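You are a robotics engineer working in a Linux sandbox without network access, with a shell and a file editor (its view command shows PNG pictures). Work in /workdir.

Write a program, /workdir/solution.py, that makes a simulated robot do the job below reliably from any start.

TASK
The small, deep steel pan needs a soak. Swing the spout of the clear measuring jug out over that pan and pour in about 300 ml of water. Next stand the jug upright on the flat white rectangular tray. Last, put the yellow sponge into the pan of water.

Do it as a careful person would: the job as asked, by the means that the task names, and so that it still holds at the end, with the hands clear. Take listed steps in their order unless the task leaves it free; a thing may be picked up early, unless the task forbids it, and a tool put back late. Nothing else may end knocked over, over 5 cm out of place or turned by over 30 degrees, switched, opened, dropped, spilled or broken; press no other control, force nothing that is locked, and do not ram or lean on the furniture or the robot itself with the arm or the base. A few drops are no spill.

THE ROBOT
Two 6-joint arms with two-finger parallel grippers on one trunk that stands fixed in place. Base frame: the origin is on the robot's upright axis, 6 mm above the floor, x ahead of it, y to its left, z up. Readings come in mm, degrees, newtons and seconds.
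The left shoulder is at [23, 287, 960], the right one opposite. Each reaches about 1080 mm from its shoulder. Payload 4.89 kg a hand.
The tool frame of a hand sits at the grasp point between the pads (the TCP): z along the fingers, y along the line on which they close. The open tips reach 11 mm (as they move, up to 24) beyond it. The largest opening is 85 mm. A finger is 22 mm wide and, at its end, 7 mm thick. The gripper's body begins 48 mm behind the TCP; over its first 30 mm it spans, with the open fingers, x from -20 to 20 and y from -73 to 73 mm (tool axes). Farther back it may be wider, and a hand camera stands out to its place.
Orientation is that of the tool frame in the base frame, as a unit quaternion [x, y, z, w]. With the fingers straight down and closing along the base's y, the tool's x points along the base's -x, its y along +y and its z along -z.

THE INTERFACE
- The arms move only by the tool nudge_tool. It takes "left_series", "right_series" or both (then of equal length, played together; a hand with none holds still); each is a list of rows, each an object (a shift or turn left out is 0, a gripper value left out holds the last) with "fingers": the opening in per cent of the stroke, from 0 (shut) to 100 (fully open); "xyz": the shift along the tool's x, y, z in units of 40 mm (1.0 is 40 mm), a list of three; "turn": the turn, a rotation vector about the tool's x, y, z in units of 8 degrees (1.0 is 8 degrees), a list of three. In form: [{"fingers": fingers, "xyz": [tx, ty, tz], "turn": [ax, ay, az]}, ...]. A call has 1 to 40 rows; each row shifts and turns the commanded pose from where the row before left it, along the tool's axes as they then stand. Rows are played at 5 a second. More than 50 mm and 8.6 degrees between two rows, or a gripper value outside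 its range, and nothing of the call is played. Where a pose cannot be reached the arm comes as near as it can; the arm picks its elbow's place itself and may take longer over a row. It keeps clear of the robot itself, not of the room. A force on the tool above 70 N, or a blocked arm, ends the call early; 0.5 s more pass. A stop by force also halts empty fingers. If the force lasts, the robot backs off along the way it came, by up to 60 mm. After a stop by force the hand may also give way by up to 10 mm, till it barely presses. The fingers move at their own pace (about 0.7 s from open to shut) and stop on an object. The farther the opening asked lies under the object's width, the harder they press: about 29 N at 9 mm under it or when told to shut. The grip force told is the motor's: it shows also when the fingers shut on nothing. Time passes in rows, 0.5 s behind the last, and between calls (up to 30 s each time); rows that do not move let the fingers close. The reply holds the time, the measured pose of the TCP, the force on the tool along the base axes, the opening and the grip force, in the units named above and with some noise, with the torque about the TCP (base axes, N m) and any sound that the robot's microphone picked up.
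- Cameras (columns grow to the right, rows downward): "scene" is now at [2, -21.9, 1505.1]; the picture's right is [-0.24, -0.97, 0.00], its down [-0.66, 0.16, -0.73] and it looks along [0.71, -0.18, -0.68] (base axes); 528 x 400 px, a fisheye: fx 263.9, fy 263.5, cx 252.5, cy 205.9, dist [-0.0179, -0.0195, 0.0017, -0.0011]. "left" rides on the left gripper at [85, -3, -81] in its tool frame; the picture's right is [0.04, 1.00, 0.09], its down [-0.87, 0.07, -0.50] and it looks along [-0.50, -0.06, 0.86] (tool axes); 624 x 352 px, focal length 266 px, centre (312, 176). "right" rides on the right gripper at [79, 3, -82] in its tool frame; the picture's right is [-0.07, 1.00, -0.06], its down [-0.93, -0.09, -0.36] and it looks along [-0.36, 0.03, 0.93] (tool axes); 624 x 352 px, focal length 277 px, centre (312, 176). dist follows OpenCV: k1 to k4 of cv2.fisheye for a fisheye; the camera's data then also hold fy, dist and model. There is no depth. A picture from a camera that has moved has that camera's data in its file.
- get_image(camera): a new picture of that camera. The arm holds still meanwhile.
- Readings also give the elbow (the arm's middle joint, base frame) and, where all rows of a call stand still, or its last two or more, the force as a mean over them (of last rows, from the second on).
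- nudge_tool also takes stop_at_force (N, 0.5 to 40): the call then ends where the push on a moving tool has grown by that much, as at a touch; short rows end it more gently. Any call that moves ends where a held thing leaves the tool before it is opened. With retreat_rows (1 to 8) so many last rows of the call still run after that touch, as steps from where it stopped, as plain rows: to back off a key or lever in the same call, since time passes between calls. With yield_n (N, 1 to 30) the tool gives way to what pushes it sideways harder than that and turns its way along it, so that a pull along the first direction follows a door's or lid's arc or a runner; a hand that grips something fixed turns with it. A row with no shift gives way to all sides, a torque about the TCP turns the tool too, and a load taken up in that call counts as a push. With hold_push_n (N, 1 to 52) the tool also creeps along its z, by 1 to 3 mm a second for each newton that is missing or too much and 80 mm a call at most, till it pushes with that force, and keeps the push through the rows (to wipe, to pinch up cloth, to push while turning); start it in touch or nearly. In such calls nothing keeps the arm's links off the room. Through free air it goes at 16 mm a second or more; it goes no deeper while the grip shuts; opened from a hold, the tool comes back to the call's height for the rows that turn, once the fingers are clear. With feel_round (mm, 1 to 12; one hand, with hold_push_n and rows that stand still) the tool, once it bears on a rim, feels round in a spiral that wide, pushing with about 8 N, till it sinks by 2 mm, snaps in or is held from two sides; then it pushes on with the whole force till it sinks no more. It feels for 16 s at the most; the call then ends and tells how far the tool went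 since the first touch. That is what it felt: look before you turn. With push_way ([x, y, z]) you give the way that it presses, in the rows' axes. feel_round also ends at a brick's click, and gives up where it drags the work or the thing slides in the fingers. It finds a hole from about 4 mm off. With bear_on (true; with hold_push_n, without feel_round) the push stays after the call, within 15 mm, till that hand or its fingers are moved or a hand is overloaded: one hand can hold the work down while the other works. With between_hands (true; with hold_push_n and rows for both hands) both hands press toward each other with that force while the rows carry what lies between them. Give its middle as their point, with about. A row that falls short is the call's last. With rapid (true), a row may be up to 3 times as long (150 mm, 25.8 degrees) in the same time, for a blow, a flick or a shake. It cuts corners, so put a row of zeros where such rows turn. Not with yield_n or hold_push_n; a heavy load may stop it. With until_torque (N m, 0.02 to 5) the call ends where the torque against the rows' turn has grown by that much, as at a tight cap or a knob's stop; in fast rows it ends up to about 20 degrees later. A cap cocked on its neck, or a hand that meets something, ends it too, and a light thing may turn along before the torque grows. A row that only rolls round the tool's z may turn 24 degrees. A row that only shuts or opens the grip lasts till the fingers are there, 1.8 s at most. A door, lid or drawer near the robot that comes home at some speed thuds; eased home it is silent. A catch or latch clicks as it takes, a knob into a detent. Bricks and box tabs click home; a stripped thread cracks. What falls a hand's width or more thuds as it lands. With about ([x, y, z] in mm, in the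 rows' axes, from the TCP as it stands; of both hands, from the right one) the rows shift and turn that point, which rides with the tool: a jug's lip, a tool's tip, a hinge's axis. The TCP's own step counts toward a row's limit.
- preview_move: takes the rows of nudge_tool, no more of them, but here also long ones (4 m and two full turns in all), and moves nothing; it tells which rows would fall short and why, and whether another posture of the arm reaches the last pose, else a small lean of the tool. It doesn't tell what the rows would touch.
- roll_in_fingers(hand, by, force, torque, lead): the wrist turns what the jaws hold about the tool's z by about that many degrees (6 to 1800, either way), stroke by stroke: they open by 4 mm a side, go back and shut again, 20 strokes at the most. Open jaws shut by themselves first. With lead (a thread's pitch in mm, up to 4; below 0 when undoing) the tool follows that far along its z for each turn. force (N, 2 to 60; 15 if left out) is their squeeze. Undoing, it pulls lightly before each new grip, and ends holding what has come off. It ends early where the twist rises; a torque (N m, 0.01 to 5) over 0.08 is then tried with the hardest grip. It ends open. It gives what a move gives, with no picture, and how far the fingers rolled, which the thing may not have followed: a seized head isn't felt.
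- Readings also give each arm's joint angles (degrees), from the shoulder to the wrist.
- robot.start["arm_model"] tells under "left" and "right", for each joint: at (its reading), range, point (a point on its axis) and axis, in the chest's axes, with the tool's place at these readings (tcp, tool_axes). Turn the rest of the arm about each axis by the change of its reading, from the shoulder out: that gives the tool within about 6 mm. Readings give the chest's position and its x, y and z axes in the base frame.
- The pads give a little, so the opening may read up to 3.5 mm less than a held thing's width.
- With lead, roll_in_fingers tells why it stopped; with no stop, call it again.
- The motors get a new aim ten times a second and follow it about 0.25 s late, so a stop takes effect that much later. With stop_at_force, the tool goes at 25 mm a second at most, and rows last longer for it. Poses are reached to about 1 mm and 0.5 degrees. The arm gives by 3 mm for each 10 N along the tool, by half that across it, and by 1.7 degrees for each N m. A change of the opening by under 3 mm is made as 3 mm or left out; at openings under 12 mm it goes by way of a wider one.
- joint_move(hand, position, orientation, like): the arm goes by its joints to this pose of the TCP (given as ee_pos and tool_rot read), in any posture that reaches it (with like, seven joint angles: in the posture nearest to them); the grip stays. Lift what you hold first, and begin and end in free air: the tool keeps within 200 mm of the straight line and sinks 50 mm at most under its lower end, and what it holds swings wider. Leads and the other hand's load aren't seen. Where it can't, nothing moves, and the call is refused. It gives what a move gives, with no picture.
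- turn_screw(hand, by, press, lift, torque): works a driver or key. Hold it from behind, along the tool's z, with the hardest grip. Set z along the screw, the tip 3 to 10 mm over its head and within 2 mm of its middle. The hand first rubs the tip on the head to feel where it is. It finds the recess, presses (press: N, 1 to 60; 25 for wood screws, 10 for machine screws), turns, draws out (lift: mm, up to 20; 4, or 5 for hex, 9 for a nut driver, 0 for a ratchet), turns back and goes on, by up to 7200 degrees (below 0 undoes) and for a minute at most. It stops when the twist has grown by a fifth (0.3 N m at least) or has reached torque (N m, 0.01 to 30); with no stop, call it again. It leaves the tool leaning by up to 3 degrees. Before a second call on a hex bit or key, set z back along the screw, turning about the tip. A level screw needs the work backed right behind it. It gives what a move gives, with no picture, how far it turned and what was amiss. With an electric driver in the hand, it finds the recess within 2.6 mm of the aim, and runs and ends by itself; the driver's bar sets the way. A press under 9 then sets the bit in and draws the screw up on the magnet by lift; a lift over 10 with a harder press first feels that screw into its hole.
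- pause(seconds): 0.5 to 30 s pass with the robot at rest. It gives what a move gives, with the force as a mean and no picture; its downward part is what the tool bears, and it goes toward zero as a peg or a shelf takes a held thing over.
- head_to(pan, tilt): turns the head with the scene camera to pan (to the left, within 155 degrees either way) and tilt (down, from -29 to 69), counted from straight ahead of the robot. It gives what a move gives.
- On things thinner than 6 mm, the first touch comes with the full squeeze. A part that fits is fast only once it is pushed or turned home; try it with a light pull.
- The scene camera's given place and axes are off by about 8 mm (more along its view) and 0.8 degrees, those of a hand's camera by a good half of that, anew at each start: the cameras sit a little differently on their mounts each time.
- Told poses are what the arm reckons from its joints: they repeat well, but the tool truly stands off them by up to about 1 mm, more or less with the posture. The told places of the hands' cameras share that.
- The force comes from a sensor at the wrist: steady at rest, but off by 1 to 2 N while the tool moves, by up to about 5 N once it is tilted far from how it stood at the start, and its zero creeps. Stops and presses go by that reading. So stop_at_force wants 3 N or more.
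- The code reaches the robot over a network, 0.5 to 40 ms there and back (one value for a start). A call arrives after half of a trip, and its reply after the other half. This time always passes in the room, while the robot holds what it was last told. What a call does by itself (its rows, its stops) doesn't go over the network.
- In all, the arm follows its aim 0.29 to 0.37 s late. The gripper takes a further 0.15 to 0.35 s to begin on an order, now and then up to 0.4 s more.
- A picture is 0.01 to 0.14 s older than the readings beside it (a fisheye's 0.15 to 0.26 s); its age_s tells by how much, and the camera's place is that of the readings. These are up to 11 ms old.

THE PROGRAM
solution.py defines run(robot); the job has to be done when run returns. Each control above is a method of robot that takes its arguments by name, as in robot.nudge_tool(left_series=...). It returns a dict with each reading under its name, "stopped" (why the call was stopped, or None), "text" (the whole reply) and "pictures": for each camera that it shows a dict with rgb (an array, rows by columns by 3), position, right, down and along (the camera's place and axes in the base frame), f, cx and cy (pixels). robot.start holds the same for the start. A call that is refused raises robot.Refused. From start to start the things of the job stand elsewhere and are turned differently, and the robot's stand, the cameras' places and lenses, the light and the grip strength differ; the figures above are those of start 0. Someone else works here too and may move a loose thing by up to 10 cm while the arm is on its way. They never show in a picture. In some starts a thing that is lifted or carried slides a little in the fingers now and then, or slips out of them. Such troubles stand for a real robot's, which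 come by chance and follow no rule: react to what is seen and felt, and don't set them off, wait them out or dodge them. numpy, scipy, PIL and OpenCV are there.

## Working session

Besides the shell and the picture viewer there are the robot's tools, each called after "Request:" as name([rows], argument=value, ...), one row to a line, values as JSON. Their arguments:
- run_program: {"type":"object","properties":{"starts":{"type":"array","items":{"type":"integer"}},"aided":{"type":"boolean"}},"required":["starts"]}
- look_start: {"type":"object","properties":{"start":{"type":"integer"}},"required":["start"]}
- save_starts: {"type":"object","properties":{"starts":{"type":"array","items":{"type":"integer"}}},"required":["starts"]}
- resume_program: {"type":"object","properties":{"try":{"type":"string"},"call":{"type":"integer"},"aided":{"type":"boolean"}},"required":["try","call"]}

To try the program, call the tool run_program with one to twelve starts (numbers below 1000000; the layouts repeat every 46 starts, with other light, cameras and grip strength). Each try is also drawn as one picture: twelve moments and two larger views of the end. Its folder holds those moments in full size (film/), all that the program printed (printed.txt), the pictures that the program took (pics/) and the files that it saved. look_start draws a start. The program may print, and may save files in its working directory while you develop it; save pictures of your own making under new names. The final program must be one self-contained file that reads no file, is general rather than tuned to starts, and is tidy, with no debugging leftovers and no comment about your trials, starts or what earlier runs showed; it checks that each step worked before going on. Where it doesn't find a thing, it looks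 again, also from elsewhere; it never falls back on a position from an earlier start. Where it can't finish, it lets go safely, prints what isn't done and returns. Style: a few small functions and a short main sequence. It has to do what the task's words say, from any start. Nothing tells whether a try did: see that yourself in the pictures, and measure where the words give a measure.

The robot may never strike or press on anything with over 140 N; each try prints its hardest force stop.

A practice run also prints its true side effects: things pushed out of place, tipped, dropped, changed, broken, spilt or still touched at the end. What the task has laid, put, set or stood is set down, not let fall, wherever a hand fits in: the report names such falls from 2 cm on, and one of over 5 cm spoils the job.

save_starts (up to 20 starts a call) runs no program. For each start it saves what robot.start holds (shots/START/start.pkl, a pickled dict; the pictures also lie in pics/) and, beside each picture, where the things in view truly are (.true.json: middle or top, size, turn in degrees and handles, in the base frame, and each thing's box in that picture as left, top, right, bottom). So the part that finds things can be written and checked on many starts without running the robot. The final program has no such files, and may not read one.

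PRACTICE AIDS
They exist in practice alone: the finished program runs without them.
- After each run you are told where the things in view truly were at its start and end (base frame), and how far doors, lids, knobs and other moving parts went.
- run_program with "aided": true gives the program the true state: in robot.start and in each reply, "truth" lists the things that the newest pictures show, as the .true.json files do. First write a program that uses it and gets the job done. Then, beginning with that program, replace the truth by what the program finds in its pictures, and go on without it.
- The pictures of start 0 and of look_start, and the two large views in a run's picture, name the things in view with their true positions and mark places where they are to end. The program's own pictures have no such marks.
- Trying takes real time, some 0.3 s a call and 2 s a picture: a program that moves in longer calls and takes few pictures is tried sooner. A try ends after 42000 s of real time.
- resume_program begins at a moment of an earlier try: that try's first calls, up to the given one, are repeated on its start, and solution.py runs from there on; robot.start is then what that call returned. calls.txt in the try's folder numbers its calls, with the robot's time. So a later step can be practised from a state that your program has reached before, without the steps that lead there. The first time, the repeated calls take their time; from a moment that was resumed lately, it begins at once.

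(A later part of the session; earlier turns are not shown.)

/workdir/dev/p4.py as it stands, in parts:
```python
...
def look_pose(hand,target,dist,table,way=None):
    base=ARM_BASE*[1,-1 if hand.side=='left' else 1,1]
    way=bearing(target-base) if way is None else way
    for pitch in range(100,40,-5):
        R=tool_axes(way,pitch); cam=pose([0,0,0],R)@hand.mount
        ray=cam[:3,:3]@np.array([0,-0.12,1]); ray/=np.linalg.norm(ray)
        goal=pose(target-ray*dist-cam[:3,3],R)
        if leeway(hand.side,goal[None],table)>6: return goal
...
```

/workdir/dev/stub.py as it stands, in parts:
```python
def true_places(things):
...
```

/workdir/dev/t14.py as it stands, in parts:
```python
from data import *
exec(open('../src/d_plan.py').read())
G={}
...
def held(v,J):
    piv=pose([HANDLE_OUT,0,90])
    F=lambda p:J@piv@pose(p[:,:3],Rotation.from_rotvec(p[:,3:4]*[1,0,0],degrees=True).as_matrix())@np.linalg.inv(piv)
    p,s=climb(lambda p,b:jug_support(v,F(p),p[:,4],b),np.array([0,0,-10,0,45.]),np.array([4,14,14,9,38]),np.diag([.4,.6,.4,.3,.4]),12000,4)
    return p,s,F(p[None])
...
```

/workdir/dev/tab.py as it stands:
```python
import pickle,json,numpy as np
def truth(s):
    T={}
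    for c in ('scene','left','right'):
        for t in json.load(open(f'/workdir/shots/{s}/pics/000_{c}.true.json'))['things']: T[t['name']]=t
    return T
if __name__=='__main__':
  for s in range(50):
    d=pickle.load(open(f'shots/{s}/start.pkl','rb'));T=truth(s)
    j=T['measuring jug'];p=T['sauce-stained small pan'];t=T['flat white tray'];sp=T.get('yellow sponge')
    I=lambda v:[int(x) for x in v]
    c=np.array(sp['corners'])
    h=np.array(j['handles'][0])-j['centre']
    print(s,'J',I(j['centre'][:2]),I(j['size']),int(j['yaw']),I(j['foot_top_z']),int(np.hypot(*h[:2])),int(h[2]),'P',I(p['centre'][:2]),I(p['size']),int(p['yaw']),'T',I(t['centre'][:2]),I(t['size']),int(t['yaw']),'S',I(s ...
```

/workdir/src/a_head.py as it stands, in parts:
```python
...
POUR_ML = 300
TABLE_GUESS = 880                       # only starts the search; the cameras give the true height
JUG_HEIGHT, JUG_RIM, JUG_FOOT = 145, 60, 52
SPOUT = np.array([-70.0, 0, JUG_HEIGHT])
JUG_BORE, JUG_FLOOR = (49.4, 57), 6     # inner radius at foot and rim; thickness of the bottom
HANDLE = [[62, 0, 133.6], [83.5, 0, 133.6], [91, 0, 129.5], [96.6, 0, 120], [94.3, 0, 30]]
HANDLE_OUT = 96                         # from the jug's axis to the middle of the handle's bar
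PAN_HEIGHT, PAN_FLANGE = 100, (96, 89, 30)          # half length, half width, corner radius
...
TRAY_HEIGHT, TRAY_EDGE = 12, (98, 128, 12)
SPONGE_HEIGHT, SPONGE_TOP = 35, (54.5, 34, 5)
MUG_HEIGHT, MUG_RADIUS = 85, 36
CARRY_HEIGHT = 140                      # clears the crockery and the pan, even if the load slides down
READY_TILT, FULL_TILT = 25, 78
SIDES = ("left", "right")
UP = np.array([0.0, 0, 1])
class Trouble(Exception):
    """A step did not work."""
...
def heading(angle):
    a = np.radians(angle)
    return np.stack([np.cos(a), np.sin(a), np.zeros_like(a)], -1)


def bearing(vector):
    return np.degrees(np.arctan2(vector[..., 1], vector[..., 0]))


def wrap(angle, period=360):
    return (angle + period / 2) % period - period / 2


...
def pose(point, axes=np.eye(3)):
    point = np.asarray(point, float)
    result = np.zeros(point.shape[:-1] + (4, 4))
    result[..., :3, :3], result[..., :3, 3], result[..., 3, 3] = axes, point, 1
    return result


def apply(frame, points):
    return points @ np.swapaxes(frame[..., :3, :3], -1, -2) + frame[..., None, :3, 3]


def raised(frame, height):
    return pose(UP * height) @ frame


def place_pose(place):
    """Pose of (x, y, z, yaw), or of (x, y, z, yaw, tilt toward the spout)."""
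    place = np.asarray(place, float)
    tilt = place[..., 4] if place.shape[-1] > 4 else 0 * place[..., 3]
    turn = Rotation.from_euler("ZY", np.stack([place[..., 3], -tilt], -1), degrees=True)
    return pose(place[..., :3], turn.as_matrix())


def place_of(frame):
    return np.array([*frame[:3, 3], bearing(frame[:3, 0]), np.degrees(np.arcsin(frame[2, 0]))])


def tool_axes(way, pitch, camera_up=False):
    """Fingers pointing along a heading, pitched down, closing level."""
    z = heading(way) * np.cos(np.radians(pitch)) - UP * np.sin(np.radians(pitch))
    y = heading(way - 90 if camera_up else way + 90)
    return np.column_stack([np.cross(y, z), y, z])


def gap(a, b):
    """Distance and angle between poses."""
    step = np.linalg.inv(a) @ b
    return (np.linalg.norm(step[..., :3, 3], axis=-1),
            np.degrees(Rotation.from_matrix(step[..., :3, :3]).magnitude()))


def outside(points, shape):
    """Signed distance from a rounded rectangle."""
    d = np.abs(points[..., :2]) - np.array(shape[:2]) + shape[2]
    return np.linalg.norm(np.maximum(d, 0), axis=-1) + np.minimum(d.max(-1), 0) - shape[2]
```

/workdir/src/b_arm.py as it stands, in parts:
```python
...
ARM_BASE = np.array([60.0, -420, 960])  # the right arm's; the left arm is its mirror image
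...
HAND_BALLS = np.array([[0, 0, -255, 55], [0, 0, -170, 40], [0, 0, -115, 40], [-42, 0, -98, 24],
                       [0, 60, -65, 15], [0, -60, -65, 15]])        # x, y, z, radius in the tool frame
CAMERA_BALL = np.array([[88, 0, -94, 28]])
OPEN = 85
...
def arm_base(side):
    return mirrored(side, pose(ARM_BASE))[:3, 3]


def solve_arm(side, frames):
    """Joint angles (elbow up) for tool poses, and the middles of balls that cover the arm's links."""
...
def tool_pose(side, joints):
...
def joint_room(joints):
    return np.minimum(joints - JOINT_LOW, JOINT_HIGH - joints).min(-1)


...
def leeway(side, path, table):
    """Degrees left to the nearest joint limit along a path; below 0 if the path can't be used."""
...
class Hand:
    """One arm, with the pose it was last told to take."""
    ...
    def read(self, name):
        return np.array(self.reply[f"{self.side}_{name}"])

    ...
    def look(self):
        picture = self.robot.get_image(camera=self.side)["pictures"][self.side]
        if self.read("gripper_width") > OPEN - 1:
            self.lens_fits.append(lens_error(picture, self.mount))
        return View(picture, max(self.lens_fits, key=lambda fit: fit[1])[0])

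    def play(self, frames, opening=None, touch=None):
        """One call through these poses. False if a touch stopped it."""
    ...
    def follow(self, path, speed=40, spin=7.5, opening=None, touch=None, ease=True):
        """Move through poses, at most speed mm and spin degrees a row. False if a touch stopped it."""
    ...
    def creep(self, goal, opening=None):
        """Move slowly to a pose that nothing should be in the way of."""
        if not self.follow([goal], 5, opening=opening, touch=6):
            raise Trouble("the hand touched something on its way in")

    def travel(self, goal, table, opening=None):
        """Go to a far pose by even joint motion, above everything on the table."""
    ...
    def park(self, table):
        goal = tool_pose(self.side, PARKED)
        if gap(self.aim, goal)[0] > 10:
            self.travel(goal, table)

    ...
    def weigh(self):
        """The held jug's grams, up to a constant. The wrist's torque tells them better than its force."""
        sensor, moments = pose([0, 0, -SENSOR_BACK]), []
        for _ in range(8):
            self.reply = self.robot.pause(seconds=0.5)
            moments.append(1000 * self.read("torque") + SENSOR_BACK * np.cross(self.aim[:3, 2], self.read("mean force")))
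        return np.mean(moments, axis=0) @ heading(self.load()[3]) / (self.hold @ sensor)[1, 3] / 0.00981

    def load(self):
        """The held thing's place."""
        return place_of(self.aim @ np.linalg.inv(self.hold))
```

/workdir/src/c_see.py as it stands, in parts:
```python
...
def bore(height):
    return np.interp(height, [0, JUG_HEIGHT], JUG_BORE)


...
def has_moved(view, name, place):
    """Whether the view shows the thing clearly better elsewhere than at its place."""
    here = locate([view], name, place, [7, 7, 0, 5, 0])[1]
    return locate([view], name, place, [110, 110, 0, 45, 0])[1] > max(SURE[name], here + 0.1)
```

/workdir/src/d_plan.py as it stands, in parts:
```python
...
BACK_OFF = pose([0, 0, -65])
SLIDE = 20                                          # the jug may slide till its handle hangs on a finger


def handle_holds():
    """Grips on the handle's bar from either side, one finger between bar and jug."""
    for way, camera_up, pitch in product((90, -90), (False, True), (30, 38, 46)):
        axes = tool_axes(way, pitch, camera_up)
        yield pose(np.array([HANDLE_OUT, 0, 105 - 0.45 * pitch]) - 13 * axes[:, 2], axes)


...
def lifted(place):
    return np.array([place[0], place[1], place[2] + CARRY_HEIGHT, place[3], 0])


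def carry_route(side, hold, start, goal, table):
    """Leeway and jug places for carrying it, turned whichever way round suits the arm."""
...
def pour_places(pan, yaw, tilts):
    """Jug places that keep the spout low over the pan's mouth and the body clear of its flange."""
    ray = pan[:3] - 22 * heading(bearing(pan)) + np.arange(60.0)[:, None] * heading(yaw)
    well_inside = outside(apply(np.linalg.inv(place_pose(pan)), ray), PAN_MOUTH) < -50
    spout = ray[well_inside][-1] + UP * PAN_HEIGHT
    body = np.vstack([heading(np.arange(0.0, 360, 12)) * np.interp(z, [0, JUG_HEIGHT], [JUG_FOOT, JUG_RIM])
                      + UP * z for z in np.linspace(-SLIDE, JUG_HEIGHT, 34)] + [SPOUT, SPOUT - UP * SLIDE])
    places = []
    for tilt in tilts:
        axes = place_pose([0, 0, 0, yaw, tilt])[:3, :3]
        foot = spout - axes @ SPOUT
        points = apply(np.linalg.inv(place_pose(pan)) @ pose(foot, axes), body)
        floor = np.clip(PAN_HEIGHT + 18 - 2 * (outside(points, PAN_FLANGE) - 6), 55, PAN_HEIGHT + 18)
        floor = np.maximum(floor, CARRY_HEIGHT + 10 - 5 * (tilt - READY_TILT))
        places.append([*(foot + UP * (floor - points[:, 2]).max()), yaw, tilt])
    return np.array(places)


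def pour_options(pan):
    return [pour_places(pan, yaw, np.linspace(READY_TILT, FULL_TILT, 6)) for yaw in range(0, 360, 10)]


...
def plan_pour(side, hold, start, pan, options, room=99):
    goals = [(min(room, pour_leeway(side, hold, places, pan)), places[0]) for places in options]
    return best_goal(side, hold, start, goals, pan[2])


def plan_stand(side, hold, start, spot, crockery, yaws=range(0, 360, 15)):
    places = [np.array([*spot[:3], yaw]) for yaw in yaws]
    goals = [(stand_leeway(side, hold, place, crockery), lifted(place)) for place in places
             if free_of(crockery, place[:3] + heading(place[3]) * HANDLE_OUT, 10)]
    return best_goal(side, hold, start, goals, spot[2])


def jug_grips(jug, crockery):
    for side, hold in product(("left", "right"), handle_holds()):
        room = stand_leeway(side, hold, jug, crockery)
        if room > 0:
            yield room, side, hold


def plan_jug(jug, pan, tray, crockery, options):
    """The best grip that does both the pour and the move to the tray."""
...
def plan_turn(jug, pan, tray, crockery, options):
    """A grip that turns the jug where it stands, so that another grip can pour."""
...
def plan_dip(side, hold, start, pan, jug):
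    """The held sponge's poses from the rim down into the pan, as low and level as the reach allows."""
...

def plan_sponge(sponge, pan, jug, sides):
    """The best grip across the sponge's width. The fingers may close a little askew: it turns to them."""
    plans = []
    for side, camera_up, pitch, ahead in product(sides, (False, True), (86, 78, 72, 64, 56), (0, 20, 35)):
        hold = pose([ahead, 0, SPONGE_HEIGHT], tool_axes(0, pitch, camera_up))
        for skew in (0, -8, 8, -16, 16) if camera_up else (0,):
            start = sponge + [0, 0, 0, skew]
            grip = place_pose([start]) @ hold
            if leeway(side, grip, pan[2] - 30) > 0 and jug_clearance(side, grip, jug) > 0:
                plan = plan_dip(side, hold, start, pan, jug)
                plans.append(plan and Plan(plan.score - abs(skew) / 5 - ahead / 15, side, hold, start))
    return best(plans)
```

```bash
cd /workdir && python3 - <<'E'
s=open('src/d_plan.py').read()
s=s.replace("np.clip(PAN_HEIGHT + 18 - 2 * (outside(points, PAN_FLANGE) - 6), 55, PAN_HEIGHT + 18)","np.clip(PAN_HEIGHT + 24 - 2 * outside(points, PAN_FLANGE), 50, PAN_HEIGHT + 12)")
s=s.replace("floor = np.maximum(floor, CARRY_HEIGHT + 10 - 5 * (tilt - READY_TILT))","floor = np.maximum(floor, CARRY_HEIGHT - SLIDE - 5 * (tilt - READY_TILT))")
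s=s.replace('product(("left", "right"), handle_holds())','product(SIDES, handle_holds())')
s=s.replace('def plan_sponge(sponge, pan, jug, sides):','def plan_sponge(sponge, pan, jug):').replace("product(sides, (False","product(SIDES, (False")
s=s.replace("hold = pose([ahead, 0, SPONGE_HEIGHT], ","hold = pose([ahead, 0, SPONGE_HEIGHT - 2], ")
s=s.replace("""            start = sponge + [0, 0, 0, skew]
""","""            start = np.array([*sponge[:3], bearing(sponge) + wrap(sponge[3] - bearing(sponge), 180) + skew])
""")
s=s.replace('''def handle_holds():''','''def look_pose(hand, target, distance, aside, steepest, table):
    """The steepest pose in reach that aims the hand's camera at a point."""
    for pitch in range(steepest, 40, -5):
        axes = tool_axes(bearing(target - arm_base(hand.side)) + aside, pitch)
        goal = pose(target - axes @ (hand.mount @ [0, -0.12 * distance, distance, 1])[:3], axes)
        if leeway(hand.side, goal[None], table + JUG_HEIGHT / 2) > 6:
            return goal
    raise Trouble("no hand can look there")


def water(level, tilt=0):
    """Millilitres in the jug when the water stands at this level on the spout's side."""
    z, x = np.meshgrid(np.arange(JUG_FLOOR, JUG_HEIGHT), np.arange(0.5 - JUG_RIM, JUG_RIM))
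    wet = np.clip(level - (x - SPOUT[0]) * np.tan(np.radians(tilt)) - z, 0, 1)
    return (wet * 2 * np.sqrt(np.maximum(bore(z) ** 2 - x ** 2, 0))).sum() / 1000


def tilt_that_leaves(millilitres):
    tilts = np.arange(FULL_TILT, READY_TILT, -1)
    return np.interp(millilitres, [water(JUG_HEIGHT, tilt - CLING) for tilt in tilts], tilts)


def handle_holds():''')
s=s.replace("SLIDE = 20 ","CLING = 0.6                                         # extra tilt that it takes to get water over the lip\nSLIDE = 20 ")
open('src/d_plan.py','w').write(s)
E
cat > src/e_steps.py <<'E'
# ---------------------------------------------------------------- finding

LOOK = {"tray": (0, 400), "sponge": (35, 320), "pan": (80, 350), "jug": (100, 300)}     # aim's height, distance


class Bench:
    """The robot's hands and what it knows of the things on the table."""

    def __init__(self, robot):
        self.robot, self.hands = robot, {side: Hand(robot, side) for side in SIDES}
        self.table, self.owed = TABLE_GUESS, POUR_ML
        self.rough, self.places, self.views, self.misses, self.crockery = {}, {}, {}, {}, []
        self.glances = cycle(robot.start["head pan, tilt"][0] + np.array([0, 20, -20, 45, -45]))

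    def use(self, side):
        """That hand, with the other one parked."""
        for hand in self.hands.values():
            if hand.side != side:
                hand.park(self.table)
        return self.hands.get(side)

    def nearest_hand(self, *names):
        return self.use(min(SIDES, key=lambda side: max(
            np.linalg.norm(self.rough[name][:3] - arm_base(side)) for name in names)))

    def scene(self):
        return View(self.robot.get_image(camera="scene")["pictures"]["scene"])

    def survey(self):
        """Rough places from the head camera, which looks another way each time."""
        self.use(None)
        way = next(self.glances)
        self.robot.head_to(pan=float(way), tilt=40)
        view, guess = self.scene(), np.array([*750 * heading(way)[:2], self.table, 0])
        for name, other in (("tray", None), ("sponge", None), ("pan", "tray"), ("jug", "pan")):
            taken = [place for place in (self.rough.get(other), self.misses.pop(name, None)) if place is not None]
            start = np.append(guess, 55) if name == "jug" else guess
            self.rough[name] = locate([view], name, start, [550, 550, 0, 180, 25], taken)[0]

    def find(self, hand, name, guess=None):
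        """A thing's exact place, once two close looks from different sides agree on it."""
        place, views = np.array(self.rough[name] if guess is None else guess), []
        (height, distance), play = LOOK[name], 25 if name == "pan" else 4
        for aside, steepest in ((0, 100), (12, 80), (-12, 90), (0, 70), (0, 100)):
            place[2], place[4:] = self.table, 55
            hand.travel(look_pose(hand, place[:3] + UP * height, distance, aside, steepest, self.table),
                        self.table, OPEN)
            views = [hand.look(), *views[:1]]
            seen, _ = locate(views, name, place, [120, 120, play, 180, 45])
            if min(MATCH[name](view, seen[None], 1)[0] for view in views) > SURE[name]:
                if len(views) == 2:
                    self.places[name], self.views[name] = seen, views
                    return seen
                place = seen
        self.misses[name] = place
        raise Trouble(f"the {name} was not found")

    def find_crockery(self):
        """Note the pan and the mugs round the jug, as (x, y, radius)."""
        self.crockery = [np.append(self.places["pan"][:2], 115)]
        for view in self.views["jug"]:
            taken = [self.places["jug"][:4]]
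            for _ in range(3):
                mug, score = locate([view], "mug", taken[0], [330, 330, 0, 0], taken)
                taken.append(mug)
                if score > SURE["mug"]:
                    self.crockery.append(np.append(mug[:2], MUG_RADIUS + 30))

    def check_unmoved(self, name):
        if has_moved(self.scene(), name, self.rough[name]):
            raise Trouble(f"the {name} was moved")


# ---------------------------------------------------------------- handling

def carry(hand, goal, table):
    hand.follow(place_pose(carry_route(hand.side, hand.hold, hand.load(), goal, table)[1]) @ hand.hold, 22, 5)


def lift(hand, hold, origin):
    grip, hand.hold, hand.origin = hand.aim, hold, origin
    hand.follow([raised(grip, 15)], 4)
    hand.follow([raised(grip, CARRY_HEIGHT)], 20)


def withdraw(hand):
    """Open the fingers, draw them back and rise."""
    hand.hold = None
    hand.grip(HANDLE_OPENING if hand.read("gripper_width") < HANDLE_OPENING + 3 else OPEN)
    hand.follow([hand.aim @ BACK_OFF], 10)
    hand.follow([raised(hand.aim, CARRY_HEIGHT)])


def set_down(hand, place):
    """Carry the load to a place, lower it till it touches and let go."""
    carry(hand, lifted(place), place[2])
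    grip = place_pose(place[:4]) @ hand.hold
    hand.follow([raised(grip, 42)], 20)
    hand.follow([raised(grip, -2)], 1.2, touch=4)
    withdraw(hand)


def take_jug(bench, plan):
    hand, jug = bench.use(plan.side), bench.places["jug"]
    aside = pose([2, 0, 0]) @ plan.hold                 # keeps the inner finger off the jug's wall
    before = place_pose(jug[:4]) @ aside @ BACK_OFF
    hand.travel(raised(before, CARRY_HEIGHT), bench.table, OPEN)
    views = [look_again(hand, "jug", jug)]
    hand.creep(before, HANDLE_OPENING)
    views = [look_again(hand, "jug", jug), *views, *bench.views["jug"]]
    jug = bench.places["jug"] = locate(views, "jug", jug, [7, 7, 3, 5, 12])[0]
    hand.follow([place_pose(jug[:4]) @ aside @ BACK_OFF], 5)
    hand.creep(place_pose(jug[:4]) @ aside)
    hand.play([place_pose(jug[:4]) @ plan.hold] * 2, HANDLE_THICKNESS + 6)
    if abs(hand.grip(0) - HANDLE_THICKNESS) > 3:
        raise Trouble("the fingers missed the handle")
    lift(hand, plan.hold, jug)
    return hand


def look_again(hand, name, place):
    view = hand.look()
    if has_moved(view, name, place):
        raise Trouble(f"the {name} was moved")
    return view


def jug_in_hand(bench):
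    """The hand that holds the jug. If none does, find the things and take it, after turning it if need be."""
    for hand in bench.hands.values():
        if hand.hold is not None:
            return hand
    bench.survey()
    hand = bench.nearest_hand("pan", "jug")
    pan = bench.find(hand, "pan")
    bench.table = pan[2]
    tray, jug = bench.find(hand, "tray"), bench.places.pop("jug", None)
    options = pour_options(pan)
    for _ in range(3):
        jug = bench.find(hand, "jug", jug)
        bench.find_crockery()
        plan = plan_jug(jug, pan, tray, bench.crockery, options)
        if plan:
            return take_jug(bench, plan)
        plan = needed(plan_turn(jug, pan, tray, bench.crockery, options), "the jug's handle")
        hand = take_jug(bench, plan)
        set_down(hand, [*jug[:3], plan.goal[3]])
    raise Trouble("the jug could not be turned for pouring")


def needed(plan, what):
    if not plan:
        raise Trouble(f"{what} is out of reach")
    return plan


def take_sponge(bench):
    bench.survey()
    hand = bench.nearest_hand("pan", "sponge")
    pan, sponge = bench.find(hand, "pan"), bench.find(hand, "sponge", bench.places.pop("sponge", None))
    plan = needed(plan_sponge(sponge, pan, bench.places["jug"]), "the sponge")
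    hand, grip = bench.use(plan.side), place_pose(plan.goal) @ plan.hold
    hand.travel(raised(grip, CARRY_HEIGHT + 25), bench.table, OPEN)
    look_again(hand, "sponge", sponge)
    hand.follow([raised(grip, 50)], 25)
    look_again(hand, "sponge", sponge)
    hand.creep(grip)
    hand.grip(SPONGE_SQUEEZED)
    if hand.read("finger_force") < 2:
        raise Trouble("the fingers missed the sponge")
    lift(hand, plan.hold, plan.goal)
    return hand


# ---------------------------------------------------------------- the job

def pour_water(bench):
    """pour the water into the pan"""
    hand = jug_in_hand(bench)
    pan, level = bench.places["pan"], bench.places["jug"][4]
    bench.check_unmoved("pan")
    ready = needed(plan_pour(hand.side, hand.hold, hand.load(), pan, pour_options(pan)), "the pan").goal
    carry(hand, ready, bench.table)
    weight = hand.weigh()
    bench.check_unmoved("pan")
    tilts = np.linspace(READY_TILT, tilt_that_leaves(water(level) - bench.owed), 24)
    path = place_pose(pour_places(pan, ready[3], tilts)) @ hand.hold
    dry = tilts <= max(READY_TILT, tilt_that_leaves(water(level)) - 9)
    hand.follow(path[dry], 15, 2.5)
    hand.follow(path[~dry], 10, 0.7, ease=False)
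    bench.robot.pause(seconds=2)
    hand.follow(path[::-1], 15, 3)
    bench.owed -= weight - hand.weigh()
    if bench.owed > 110:
        raise Trouble("too little water ran out")


def stand_jug(bench):
    """stand the jug on the tray"""
    hand = jug_in_hand(bench)
    tray = bench.places["tray"]
    bench.check_unmoved("tray")
    goal = needed(plan_stand(hand.side, hand.hold, hand.load(), tray, bench.crockery), "the tray").goal
    carry(hand, goal, bench.table)
    bench.check_unmoved("tray")
    set_down(hand, [*tray[:2], bench.table, goal[3]])
    bench.places["jug"] = goal
    jug = bench.find(hand, "jug", goal)
    tray, _ = locate(bench.views["jug"], "tray", tray, [110, 110, 0, 45])
    if outside(apply(np.linalg.inv(place_pose(tray)), jug[:3]), TRAY_EDGE) > -JUG_FOOT - 10:
        raise Trouble("the jug stands on the tray's edge")


def soak_sponge(bench):
    """put the sponge into the pan"""
    hand = take_sponge(bench)
    pan, jug = bench.places["pan"], bench.places["jug"]
    dip = needed(plan_dip(hand.side, hand.hold, hand.origin, pan, jug), "the pan").goal @ hand.hold
    hand.follow([raised(dip[0], 20)], 25, 5)
    look_again(hand, "pan", pan)
    hand.follow(dip, 5, touch=5)
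    if gap(hand.aim, dip[-1])[0] > 25:
        raise Trouble("the hand touched the pan")
    hand.grip(2 * SPONGE_TOP[1] + 6)
    hand.hold = None
    hand.follow([*dip[-2::-1], raised(dip[0], 40)], 12)
    pan = bench.find(hand, "pan", pan)
    if max(locate([view], "sponge", pan + [0, 0, 8, 0], [25, 25, 8, 90])[1]
           for view in bench.views["pan"]) < SURE["sponge"] / 2:
        raise Trouble("the sponge is not in the pan")


def let_go(bench):
    """Put back what a hand holds, and take the hands up out of the way."""
    for hand in bench.hands.values():
        if hand.hold is not None:
            hand.follow([raised(hand.aim, max(0, bench.table + CARRY_HEIGHT + 20 - hand.load()[2]))], 15)
            set_down(hand, hand.origin)
        elif hand.aim[2, 3] < bench.table + JUG_HEIGHT + 40:
            withdraw(hand)
    bench.use(None)


def succeeds(bench, step):
    try:
        step(bench)
    except (Trouble, bench.robot.Refused) as trouble:
        print(f"Trouble: {trouble}.")
        return False
    return True


def run(robot):
    bench = Bench(robot)
    steps, troubles = [pour_water, stand_jug, soak_sponge], 0
    while steps and troubles < 7:
        if succeeds(bench, steps[0]):
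            steps.pop(0)
        else:
            troubles += 1
            succeeds(bench, let_go)
    succeeds(bench, let_go)
    print("Not done: " + "; ".join(step.__doc__ for step in steps) + "." if steps else "Done.")
E
sed -i 's/^HANDLE_OUT = 96 /HANDLE_THICKNESS, HANDLE_OPENING, SPONGE_SQUEEZED = 10, 28, 40\nHANDLE_OUT = 96 /' src/a_head.py
cat > dev/fake.py <<'E'
# kinematic dry run: true places instead of pictures
import sys,pickle,time
for f in ('a_head','b_arm','c_see','../dev/stub','d_plan','e_steps'): exec(open(f'/workdir/src/{f}.py').read())
from tab import truth
np.set_printoptions(suppress=True,precision=0,linewidth=200)
class Fake:
    class Refused(Exception): pass
    def __init__(s,n):
        s.start=pickle.load(open(f'/workdir/shots/{n}/start.pkl','rb'));s.r=dict(s.start);s.T=true_places(truth(n).values());s.T['jug']=np.append(s.T['jug'],58);s.rows=[];s.t=0;s.n=0
        s.F={c:pose(s.r[c+'_ee_pos'],Rotation.from_quat(s.r[c+'_tool_rot']).as_matrix()) for c in SIDES};s.held=None
    def nudge_tool(s,stop_at_force=None,**k):
        (c,rows),=k.items();c=c.split('_')[0];assert 0<len(rows)<=40;s.n+=1
        for r in rows:
            d,a=np.array(r['xyz'])*40,np.array(r['turn'])*8;assert np.linalg.norm(d)<50 and np.linalg.norm(a)<8.6
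            s.F[c]=s.F[c]@pose(d,Rotation.from_rotvec(a,degrees=True).as_matrix());s.t+=.2
            if s.held: s.T[s.held[0]][:4]=place_of(s.F[c]@s.held[1])[:4]
            if 'fingers' in r:
                w=r['fingers']*.85;s.r[c+'_gripper_width']=max(10,w);s.r[c+'_finger_force']=6
                n='jug' if w<1 else 'sponge' if abs(w-SPONGE_SQUEEZED)<1 else None
                s.held=n and (n,np.linalg.inv(s.F[c])@place_pose(s.T[n][:4]))
            s.rows.append((s.n,c,dict(s.F),s.held and s.held[0],s.T['jug'].copy(),s.T['pan']))
        s.t+=.5;s.r[c+'_ee_pos']=s.F[c][:3,3];s.r[c+'_tool_rot']=Rotation.from_matrix(s.F[c][:3,:3]).as_quat();return dict(s.r)
    def head_to(s,**k): pass
    def pause(s,**k): pass
    def get_image(s,camera): return {'pictures':{camera:None}}
View=lambda *a:None;lens_error=lambda *a:(0,1);has_moved=lambda *a:False
MATCH={n:lambda *a:[1] for n in MATCH}
def locate(v,n,g,sp,taken=()):
    if n=='mug':
        S=R.T['sponge'];d=((-190,-620),(0,-600),(0,-900))[len(taken)-1];return S[:3]+heading(S[3])*d[0]+heading(S[3]+90)*d[1],1
    return R.T[n].copy(),1
W=cycle((300,0));Hand.weigh=lambda s:next(W)
if __name__=='__main__':
    out={}
    for n in map(int,sys.argv[1:]) if sys.argv[1:] else range(46):
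        R=Fake(n);t=time.time();print(n,end=' ');run(R);print('   ',round(R.t),R.n,round(time.time()-t,1));out[n]=R.rows
    pickle.dump(out,open('/tmp/rows.pkl','wb'))
E
cd dev; timeout 570 python3 fake.py 2>&1 | paste - - | head -70
```

```text
0 Done.	    143 47 3.5
1 Done.	    142 47 2.2
2 Done.	    201 65 3.1
3 Done.	    136 47 3.8
4 Done.	    141 47 2.6
5 Done.	    143 47 2.2
6 Done.	    135 47 1.8
7 Done.	    148 48 2.9
8 Done.	    133 47 1.9
9 Done.	    148 47 4.4
10 Done.	    148 48 2.7
11 Done.	    192 64 3.7
12 Done.	    144 47 1.8
13 Done.	    142 48 3.9
14 Done.	    150 48 3.0
15 Done.	    183 64 3.4
16 Done.	    146 48 4.2
17 Done.	    142 47 3.0
18 Done.	    143 47 4.4
19 Done.	    141 47 4.3
20 Done.	    199 65 3.5
21 Done.	    143 47 3.1
22 Done.	    143 47 2.9
23 Done.	    153 49 2.5
24 Done.	    145 47 2.6
25 Done.	    152 49 3.1
26 Done.	    134 47 2.2
27 Done.	    202 65 2.9
28 Done.	    147 48 3.5
29 Done.	    139 47 1.7
30 Done.	    146 48 2.1
31 Done.	    199 65 2.7
32 Done.	    149 49 3.0
33 Done.	    198 65 2.7
34 Done.	    188 64 4.3
35 Done.	    153 48 2.1
36 Done.	    143 47 2.2
37 Done.	    141 47 3.4
38 Done.	    145 47 4.4
39 Done.	    135 47 1.7
40 Done.	    134 47 2.3
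41 Done.	    146 47 1.6
42 Done.	    201 65 3.7
43 Done.	    149 48 1.8
44 Done.	    148 48 5.3
45 Done.	    144 47 2.3
```

```bash
cd /workdir/dev; cat > clear.py <<'E'
from fake import *
O=pickle.load(open('/tmp/rows.pkl','rb'))
B=np.vstack([HAND_BALLS,CAMERA_BALL,[0,0,-10,30]])
def balls(side,F):
    J,L=solve_arm(side,F);m=[1,-1 if side=='left' else 1,1]
    sh=(ARM_BASE+160*heading(J[...,0]+90))*m
    L=np.concatenate([L,((sh+L[...,0,:])/2)[...,None,:]],-2)
    return np.concatenate([apply(F,B[:,:3]),L],-2),np.r_[B[:,3],70,[50]*(L.shape[-2]-1)]
PP=((-25,-25,62,37,90,0),(-35,-20,57,37,90,0),(-40,-25,55,30,90,0),(-45,-20,55,35,90,0))
for n,rows in O.items():
    res={}
    def low(k,v,ids):
        i=np.argmin(v)
        if k not in res or v[i]<res[k][0]: res[k]=(int(v[i]),int(ids[i]))
    for c in SIDES:
        r=[x for x in rows if x[1]==c];ids=np.array([x[0] for x in r]);F=np.array([x[2][c] for x in r]);o=SIDES[c=='left'];P,R=balls(c,F)
        Q,S=balls(o,np.array([x[2][o] for x in r]))
        low('arm',(np.linalg.norm(P[:,:,None]-Q[:,None],axis=-1)-R[:,None]-S).min((1,2)),ids)
        for k,p in enumerate(PP[1:]):
            Q,S=balls(o,tool_pose(o,np.array(p,float)));low(k,(np.linalg.norm(P[:,:,None]-Q,axis=-1)-R[:,None]-S).min((1,2)),ids)
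        low('head',(np.linalg.norm(P-[0,0,1505],axis=-1)-R).min(1),ids)
        low('joint',joint_room(solve_arm(c,F)[0]),ids)
        J=np.array([x[4][:3] for x in r]);d=P-J[:,None];free=np.array([x[3]!='jug' for x in r])
        cl=np.hypot(np.maximum(np.linalg.norm(d[...,:2],axis=-1)-65,0),np.maximum(d[...,2]-150,0))-R
        low('jug',np.where(free,cl[:,[0,1,6,*range(8,len(R))]].min(1),999),ids)
        pan=r[0][5];low('wall',(np.linalg.norm(pan[:2])+120-np.linalg.norm(P[...,:2],axis=-1)-R).min(1),ids)
        low('links',(P[:,8:,2]-R[8:]).min(1)-pan[2],ids);low('top',-(P[...,2]+R).max(1),ids)
        low('jump',-np.abs(np.diff(solve_arm(c,F)[0],axis=0)).max(1),ids)
    print(n,' '.join(f'{k}:{v[0]}@{v[1]}' for k,v in res.items()))
E
python3 clear.py
```

```text
0 arm:114@1 0:110@27 1:102@27 2:107@27 head:162@2 joint:-10@35 jug:14@42 wall:81@42 links:74@42 top:-1731@47 jump:-14@6
1 arm:101@10 0:73@10 1:66@10 2:60@10 head:160@2 joint:-2@44 jug:1@38 wall:34@42 links:107@44 top:-1738@47 jump:-10@6
2 arm:92@1 0:202@8 1:210@2 2:207@2 head:160@2 joint:-10@62 jug:-3@62 wall:43@60 links:82@62 top:-1733@65 jump:-14@52
3 arm:27@27 0:-6@27 1:-12@27 2:-20@27 head:177@27 joint:8@5 jug:46@37 wall:60@43 links:151@24 top:-1729@47 jump:-15@6
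4 arm:41@10 0:-2@10 1:-5@10 2:-28@10 head:180@9 joint:-10@44 jug:-1@37 wall:34@42 links:88@44 top:-1736@47 jump:-11@9
5 arm:127@1 0:152@28 1:133@27 2:132@28 head:194@1 joint:-10@44 jug:0@37 wall:34@42 links:98@44 top:-1731@3 jump:-10@28
6 arm:258@30 0:268@1 1:244@1 2:260@10 head:188@1 joint:17@47 jug:67@37 wall:66@45 links:150@25 top:-1728@31 jump:-10@8
7 arm:82@28 0:64@24 1:57@24 2:58@24 head:162@2 joint:-10@45 jug:0@38 wall:34@43 links:95@45 top:-1736@48 jump:-10@29
8 arm:127@9 0:91@10 1:91@10 2:61@10 head:160@2 joint:3@44 jug:46@38 wall:61@43 links:103@24 top:-1735@3 jump:-15@34
9 arm:80@27 0:69@28 1:54@28 2:45@28 head:183@26 joint:1@44 jug:28@38 wall:67@42 links:63@42 top:-1731@47 jump:-11@6
10 arm:34@1 0:29@28 1:21@28 2:25@28 head:160@2 joint:-10@45 jug:0@38 wall:34@43 links:101@45 top:-1737@48 jump:-10@29
11 arm:38@44 0:12@44 1:5@44 2:5@44 head:162@2 joint:-10@61 jug:47@55 wall:17@59 links:106@61 top:-1729@64 jump:-13@24
12 arm:107@8 0:145@8 1:150@8 2:184@8 head:160@2 joint:6@44 jug:2@37 wall:35@42 links:100@25 top:-1733@47 jump:-11@34
13 arm:157@1 0:140@1 1:136@1 2:115@1 head:172@1 joint:8@34 jug:51@13 wall:63@43 links:148@25 top:-1733@32 jump:-14@35
14 arm:116@8 0:152@28 1:145@28 2:145@24 head:194@1 joint:3@42 jug:17@44 wall:78@44 links:80@44 top:-1739@48 jump:-12@29
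15 arm:49@1 0:47@44 1:40@44 2:35@44 head:160@1 joint:2@61 jug:51@56 wall:-7@23 links:128@61 top:-1732@9 jump:-12@51
16 arm:74@11 0:31@11 1:27@11 2:5@11 head:158@1 joint:-10@45 jug:3@44 wall:52@44 links:84@45 top:-1729@48 jump:-12@29
17 arm:42@10 0:18@16 1:12@16 2:5@16 head:164@1 joint:-10@41 jug:0@37 wall:34@42 links:95@41 top:-1740@3 jump:-12@9
18 arm:52@1 0:112@27 1:104@27 2:108@28 head:160@1 joint:-10@41 jug:19@37 wall:43@43 links:91@43 top:-1736@47 jump:-11@28
19 arm:113@27 0:96@27 1:82@27 2:72@27 head:160@1 joint:11@10 jug:31@38 wall:34@42 links:133@12 top:-1729@47 jump:-10@6
20 arm:74@1 0:47@28 1:42@28 2:27@28 head:159@2 joint:8@58 jug:0@55 wall:34@61 links:94@30 top:-1732@9 jump:-13@52
21 arm:-39@10 0:-65@10 1:-72@10 2:-73@16 head:164@1 joint:-2@44 jug:0@37 wall:53@42 links:83@42 top:-1734@47 jump:-12@9
22 arm:42@1 0:169@27 1:154@28 2:150@28 head:163@1 joint:-1@44 jug:0@37 wall:61@42 links:91@42 top:-1737@47 jump:-10@28
23 arm:151@28 0:131@28 1:124@28 2:124@28 head:159@1 joint:-5@46 jug:-4@44 wall:44@37 links:89@44 top:-1735@36 jump:-11@6
24 arm:93@27 0:59@27 1:54@27 2:44@27 head:185@27 joint:-10@35 jug:10@37 wall:46@42 links:95@42 top:-1730@47 jump:-9@28
25 arm:118@1 0:148@28 1:141@28 2:136@28 head:163@1 joint:-7@46 jug:3@40 wall:46@44 links:106@46 top:-1731@49 jump:-11@29
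26 arm:88@1 0:161@7 1:146@27 2:139@27 head:194@30 joint:-5@44 jug:67@37 wall:67@42 links:117@44 top:-1733@47 jump:-12@34
27 arm:64@8 0:111@8 1:109@8 2:142@8 head:160@2 joint:-10@62 jug:28@55 wall:47@60 links:75@60 top:-1736@9 jump:-12@6
28 arm:31@10 0:7@10 1:0@10 2:-4@16 head:178@10 joint:-10@45 jug:4@38 wall:51@43 links:89@45 top:-1737@36 jump:-11@9
29 arm:104@1 0:167@10 1:162@10 2:148@10 head:194@30 joint:-1@44 jug:1@37 wall:36@42 links:95@24 top:-1734@47 jump:-14@6
30 arm:159@1 0:139@28 1:132@28 2:128@28 head:160@1 joint:2@45 jug:0@39 wall:43@43 links:96@26 top:-1736@3 jump:-11@29
31 arm:99@1 0:162@8 1:170@8 2:199@8 head:160@2 joint:-10@62 jug:0@55 wall:34@60 links:97@62 top:-1733@65 jump:-9@25
32 arm:92@1 0:158@28 1:151@28 2:150@29 head:159@1 joint:-7@37 jug:5@44 wall:34@44 links:96@26 top:-1742@37 jump:-11@29
33 arm:64@1 0:130@8 1:129@8 2:139@46 head:160@1 joint:-10@53 jug:21@60 wall:78@60 links:88@60 top:-1736@65 jump:-12@6
34 arm:55@27 0:21@27 1:15@27 2:7@27 head:180@27 joint:-1@61 jug:28@54 wall:18@59 links:94@30 top:-1735@64 jump:-12@6
35 arm:60@28 0:24@28 1:19@28 2:7@28 head:161@1 joint:0@43 jug:-4@43 wall:70@43 links:78@43 top:-1732@48 jump:-10@29
36 arm:79@1 0:130@8 1:131@8 2:135@28 head:160@2 joint:-10@44 jug:0@38 wall:55@43 links:86@44 top:-1732@47 jump:-11@28
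37 arm:83@1 0:78@27 1:72@27 2:67@27 head:165@1 joint:-10@35 jug:5@42 wall:34@42 links:98@35 top:-1735@31 jump:-13@6
38 arm:149@27 0:131@27 1:116@27 2:108@28 head:163@1 joint:-10@35 jug:1@43 wall:61@42 links:81@44 top:-1733@47 jump:-12@6
39 arm:67@8 0:115@8 1:112@8 2:140@28 head:194@1 joint:0@44 jug:48@37 wall:65@43 links:117@43 top:-1731@47 jump:-10@28
40 arm:76@1 0:172@2 1:157@2 2:150@2 head:162@2 joint:15@19 jug:50@39 wall:62@45 links:98@12 top:-1731@3 jump:-10@4
41 arm:94@8 0:61@10 1:56@10 2:40@10 head:185@9 joint:0@44 jug:0@37 wall:65@42 links:78@42 top:-1736@47 jump:-10@6
42 arm:88@7 0:139@7 1:133@7 2:118@8 head:167@2 joint:3@59 jug:13@60 wall:82@60 links:83@60 top:-1731@65 jump:-11@46
43 arm:8@28 0:-12@24 1:-19@24 2:-13@24 head:175@27 joint:3@45 jug:3@38 wall:37@44 links:98@25 top:-1732@3 jump:-11@29
44 arm:78@1 0:129@29 1:112@29 2:107@29 head:162@1 joint:4@45 jug:1@39 wall:66@43 links:85@43 top:-1735@9 jump:-12@6
45 arm:112@8 0:142@8 1:154@8 2:167@28 head:162@2 joint:-2@44 jug:-1@42 wall:55@42 links:85@42 top:-1736@47 jump:-9@9
```

```bash
cd /workdir/dev; cat > t18.py <<'E'
exec(open('clear.py').read().split('PP=')[0])
for n,call in ((21,10),(43,28),(3,27),(28,10),(10,1)):
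    best_=(999,)
    for x in O[n]:
        if x[0]!=call: continue
        c=x[1];o=SIDES[c=='left'];P,R=balls(c,x[2][c]);Q,S=balls(o,x[2][o]);D=np.linalg.norm(P[:,None]-Q,axis=-1)-R[:,None]-S;i,j=np.unravel_index(D.argmin(),D.shape)
        if D.min()<best_[0]: best_=(D.min().round(),c,i,j,P[i],Q[j],x[2][c][:3,3],solve_arm(c,x[2][c])[0])
    print(n,best_)
J=[]
for s in range(46):
    st=pickle.load(open(f'/workdir/shots/{s}/start.pkl','rb'))
    for c in SIDES: J.append(solve_arm(c,pose(st[c+'_ee_pos'],Rotation.from_quat(st[c+'_tool_rot']).as_matrix()))[0])
print(np.min(J,0),np.max(J,0))
for t,x in pickle.load(open('../runs/008_start21/log.pkl','rb')):
    if t in('hover','in'): print(x['tool']['left'][:3,3],solve_arm('left',x['tool']['left'])[0])
E
python3 t18.py
```

```text
21 (np.float64(-40.0), 'left', np.int64(16), np.int64(17), array([ 102., -214., 1150.]), array([  46., -237., 1148.]), array([ 419., -326., 1094.]), array([ 61.,  33.,  80., 161., 112.,  18.]))
43 (np.float64(8.0), 'right', np.int64(16), np.int64(17), array([  89.,  138., 1148.]), array([  46.,  237., 1148.]), array([ 412.,  233., 1092.]), array([ 58.,  22.,  96., 167., 112.,  18.]))
3 (np.float64(28.0), 'right', np.int64(16), np.int64(17), array([ 164.,  188., 1150.]), array([  46.,  237., 1148.]), array([ 505.,  199., 1037.]), array([ 55.,  31.,  83., 144., 124.,  45.]))
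28 (np.float64(32.0), 'left', np.int64(16), np.int64(17), array([ 151., -158., 1142.]), array([  46., -237., 1148.]), array([ 454., -262., 1090.]), array([ 54.,  26.,  91., 168., 102.,   9.]))
10 (np.float64(35.0), 'left', np.int64(16), np.int64(16), array([ 195.,   75., 1543.]), array([ 197.,  -58., 1519.]), array([ 362.,  152., 1301.]), array([ 22., -10.,  75.,  65.,  90.,  23.]))
[-51. -34.  67.  55.  90. -51.] [39.  6. 98. 82. 90. 39.]
[ 421. -326. 1145.] [ 61.  31.  75. 154. 112.  18.]
[ 464. -355.  981.] [ 59.  45.  76. 170. 111.  17.]
```

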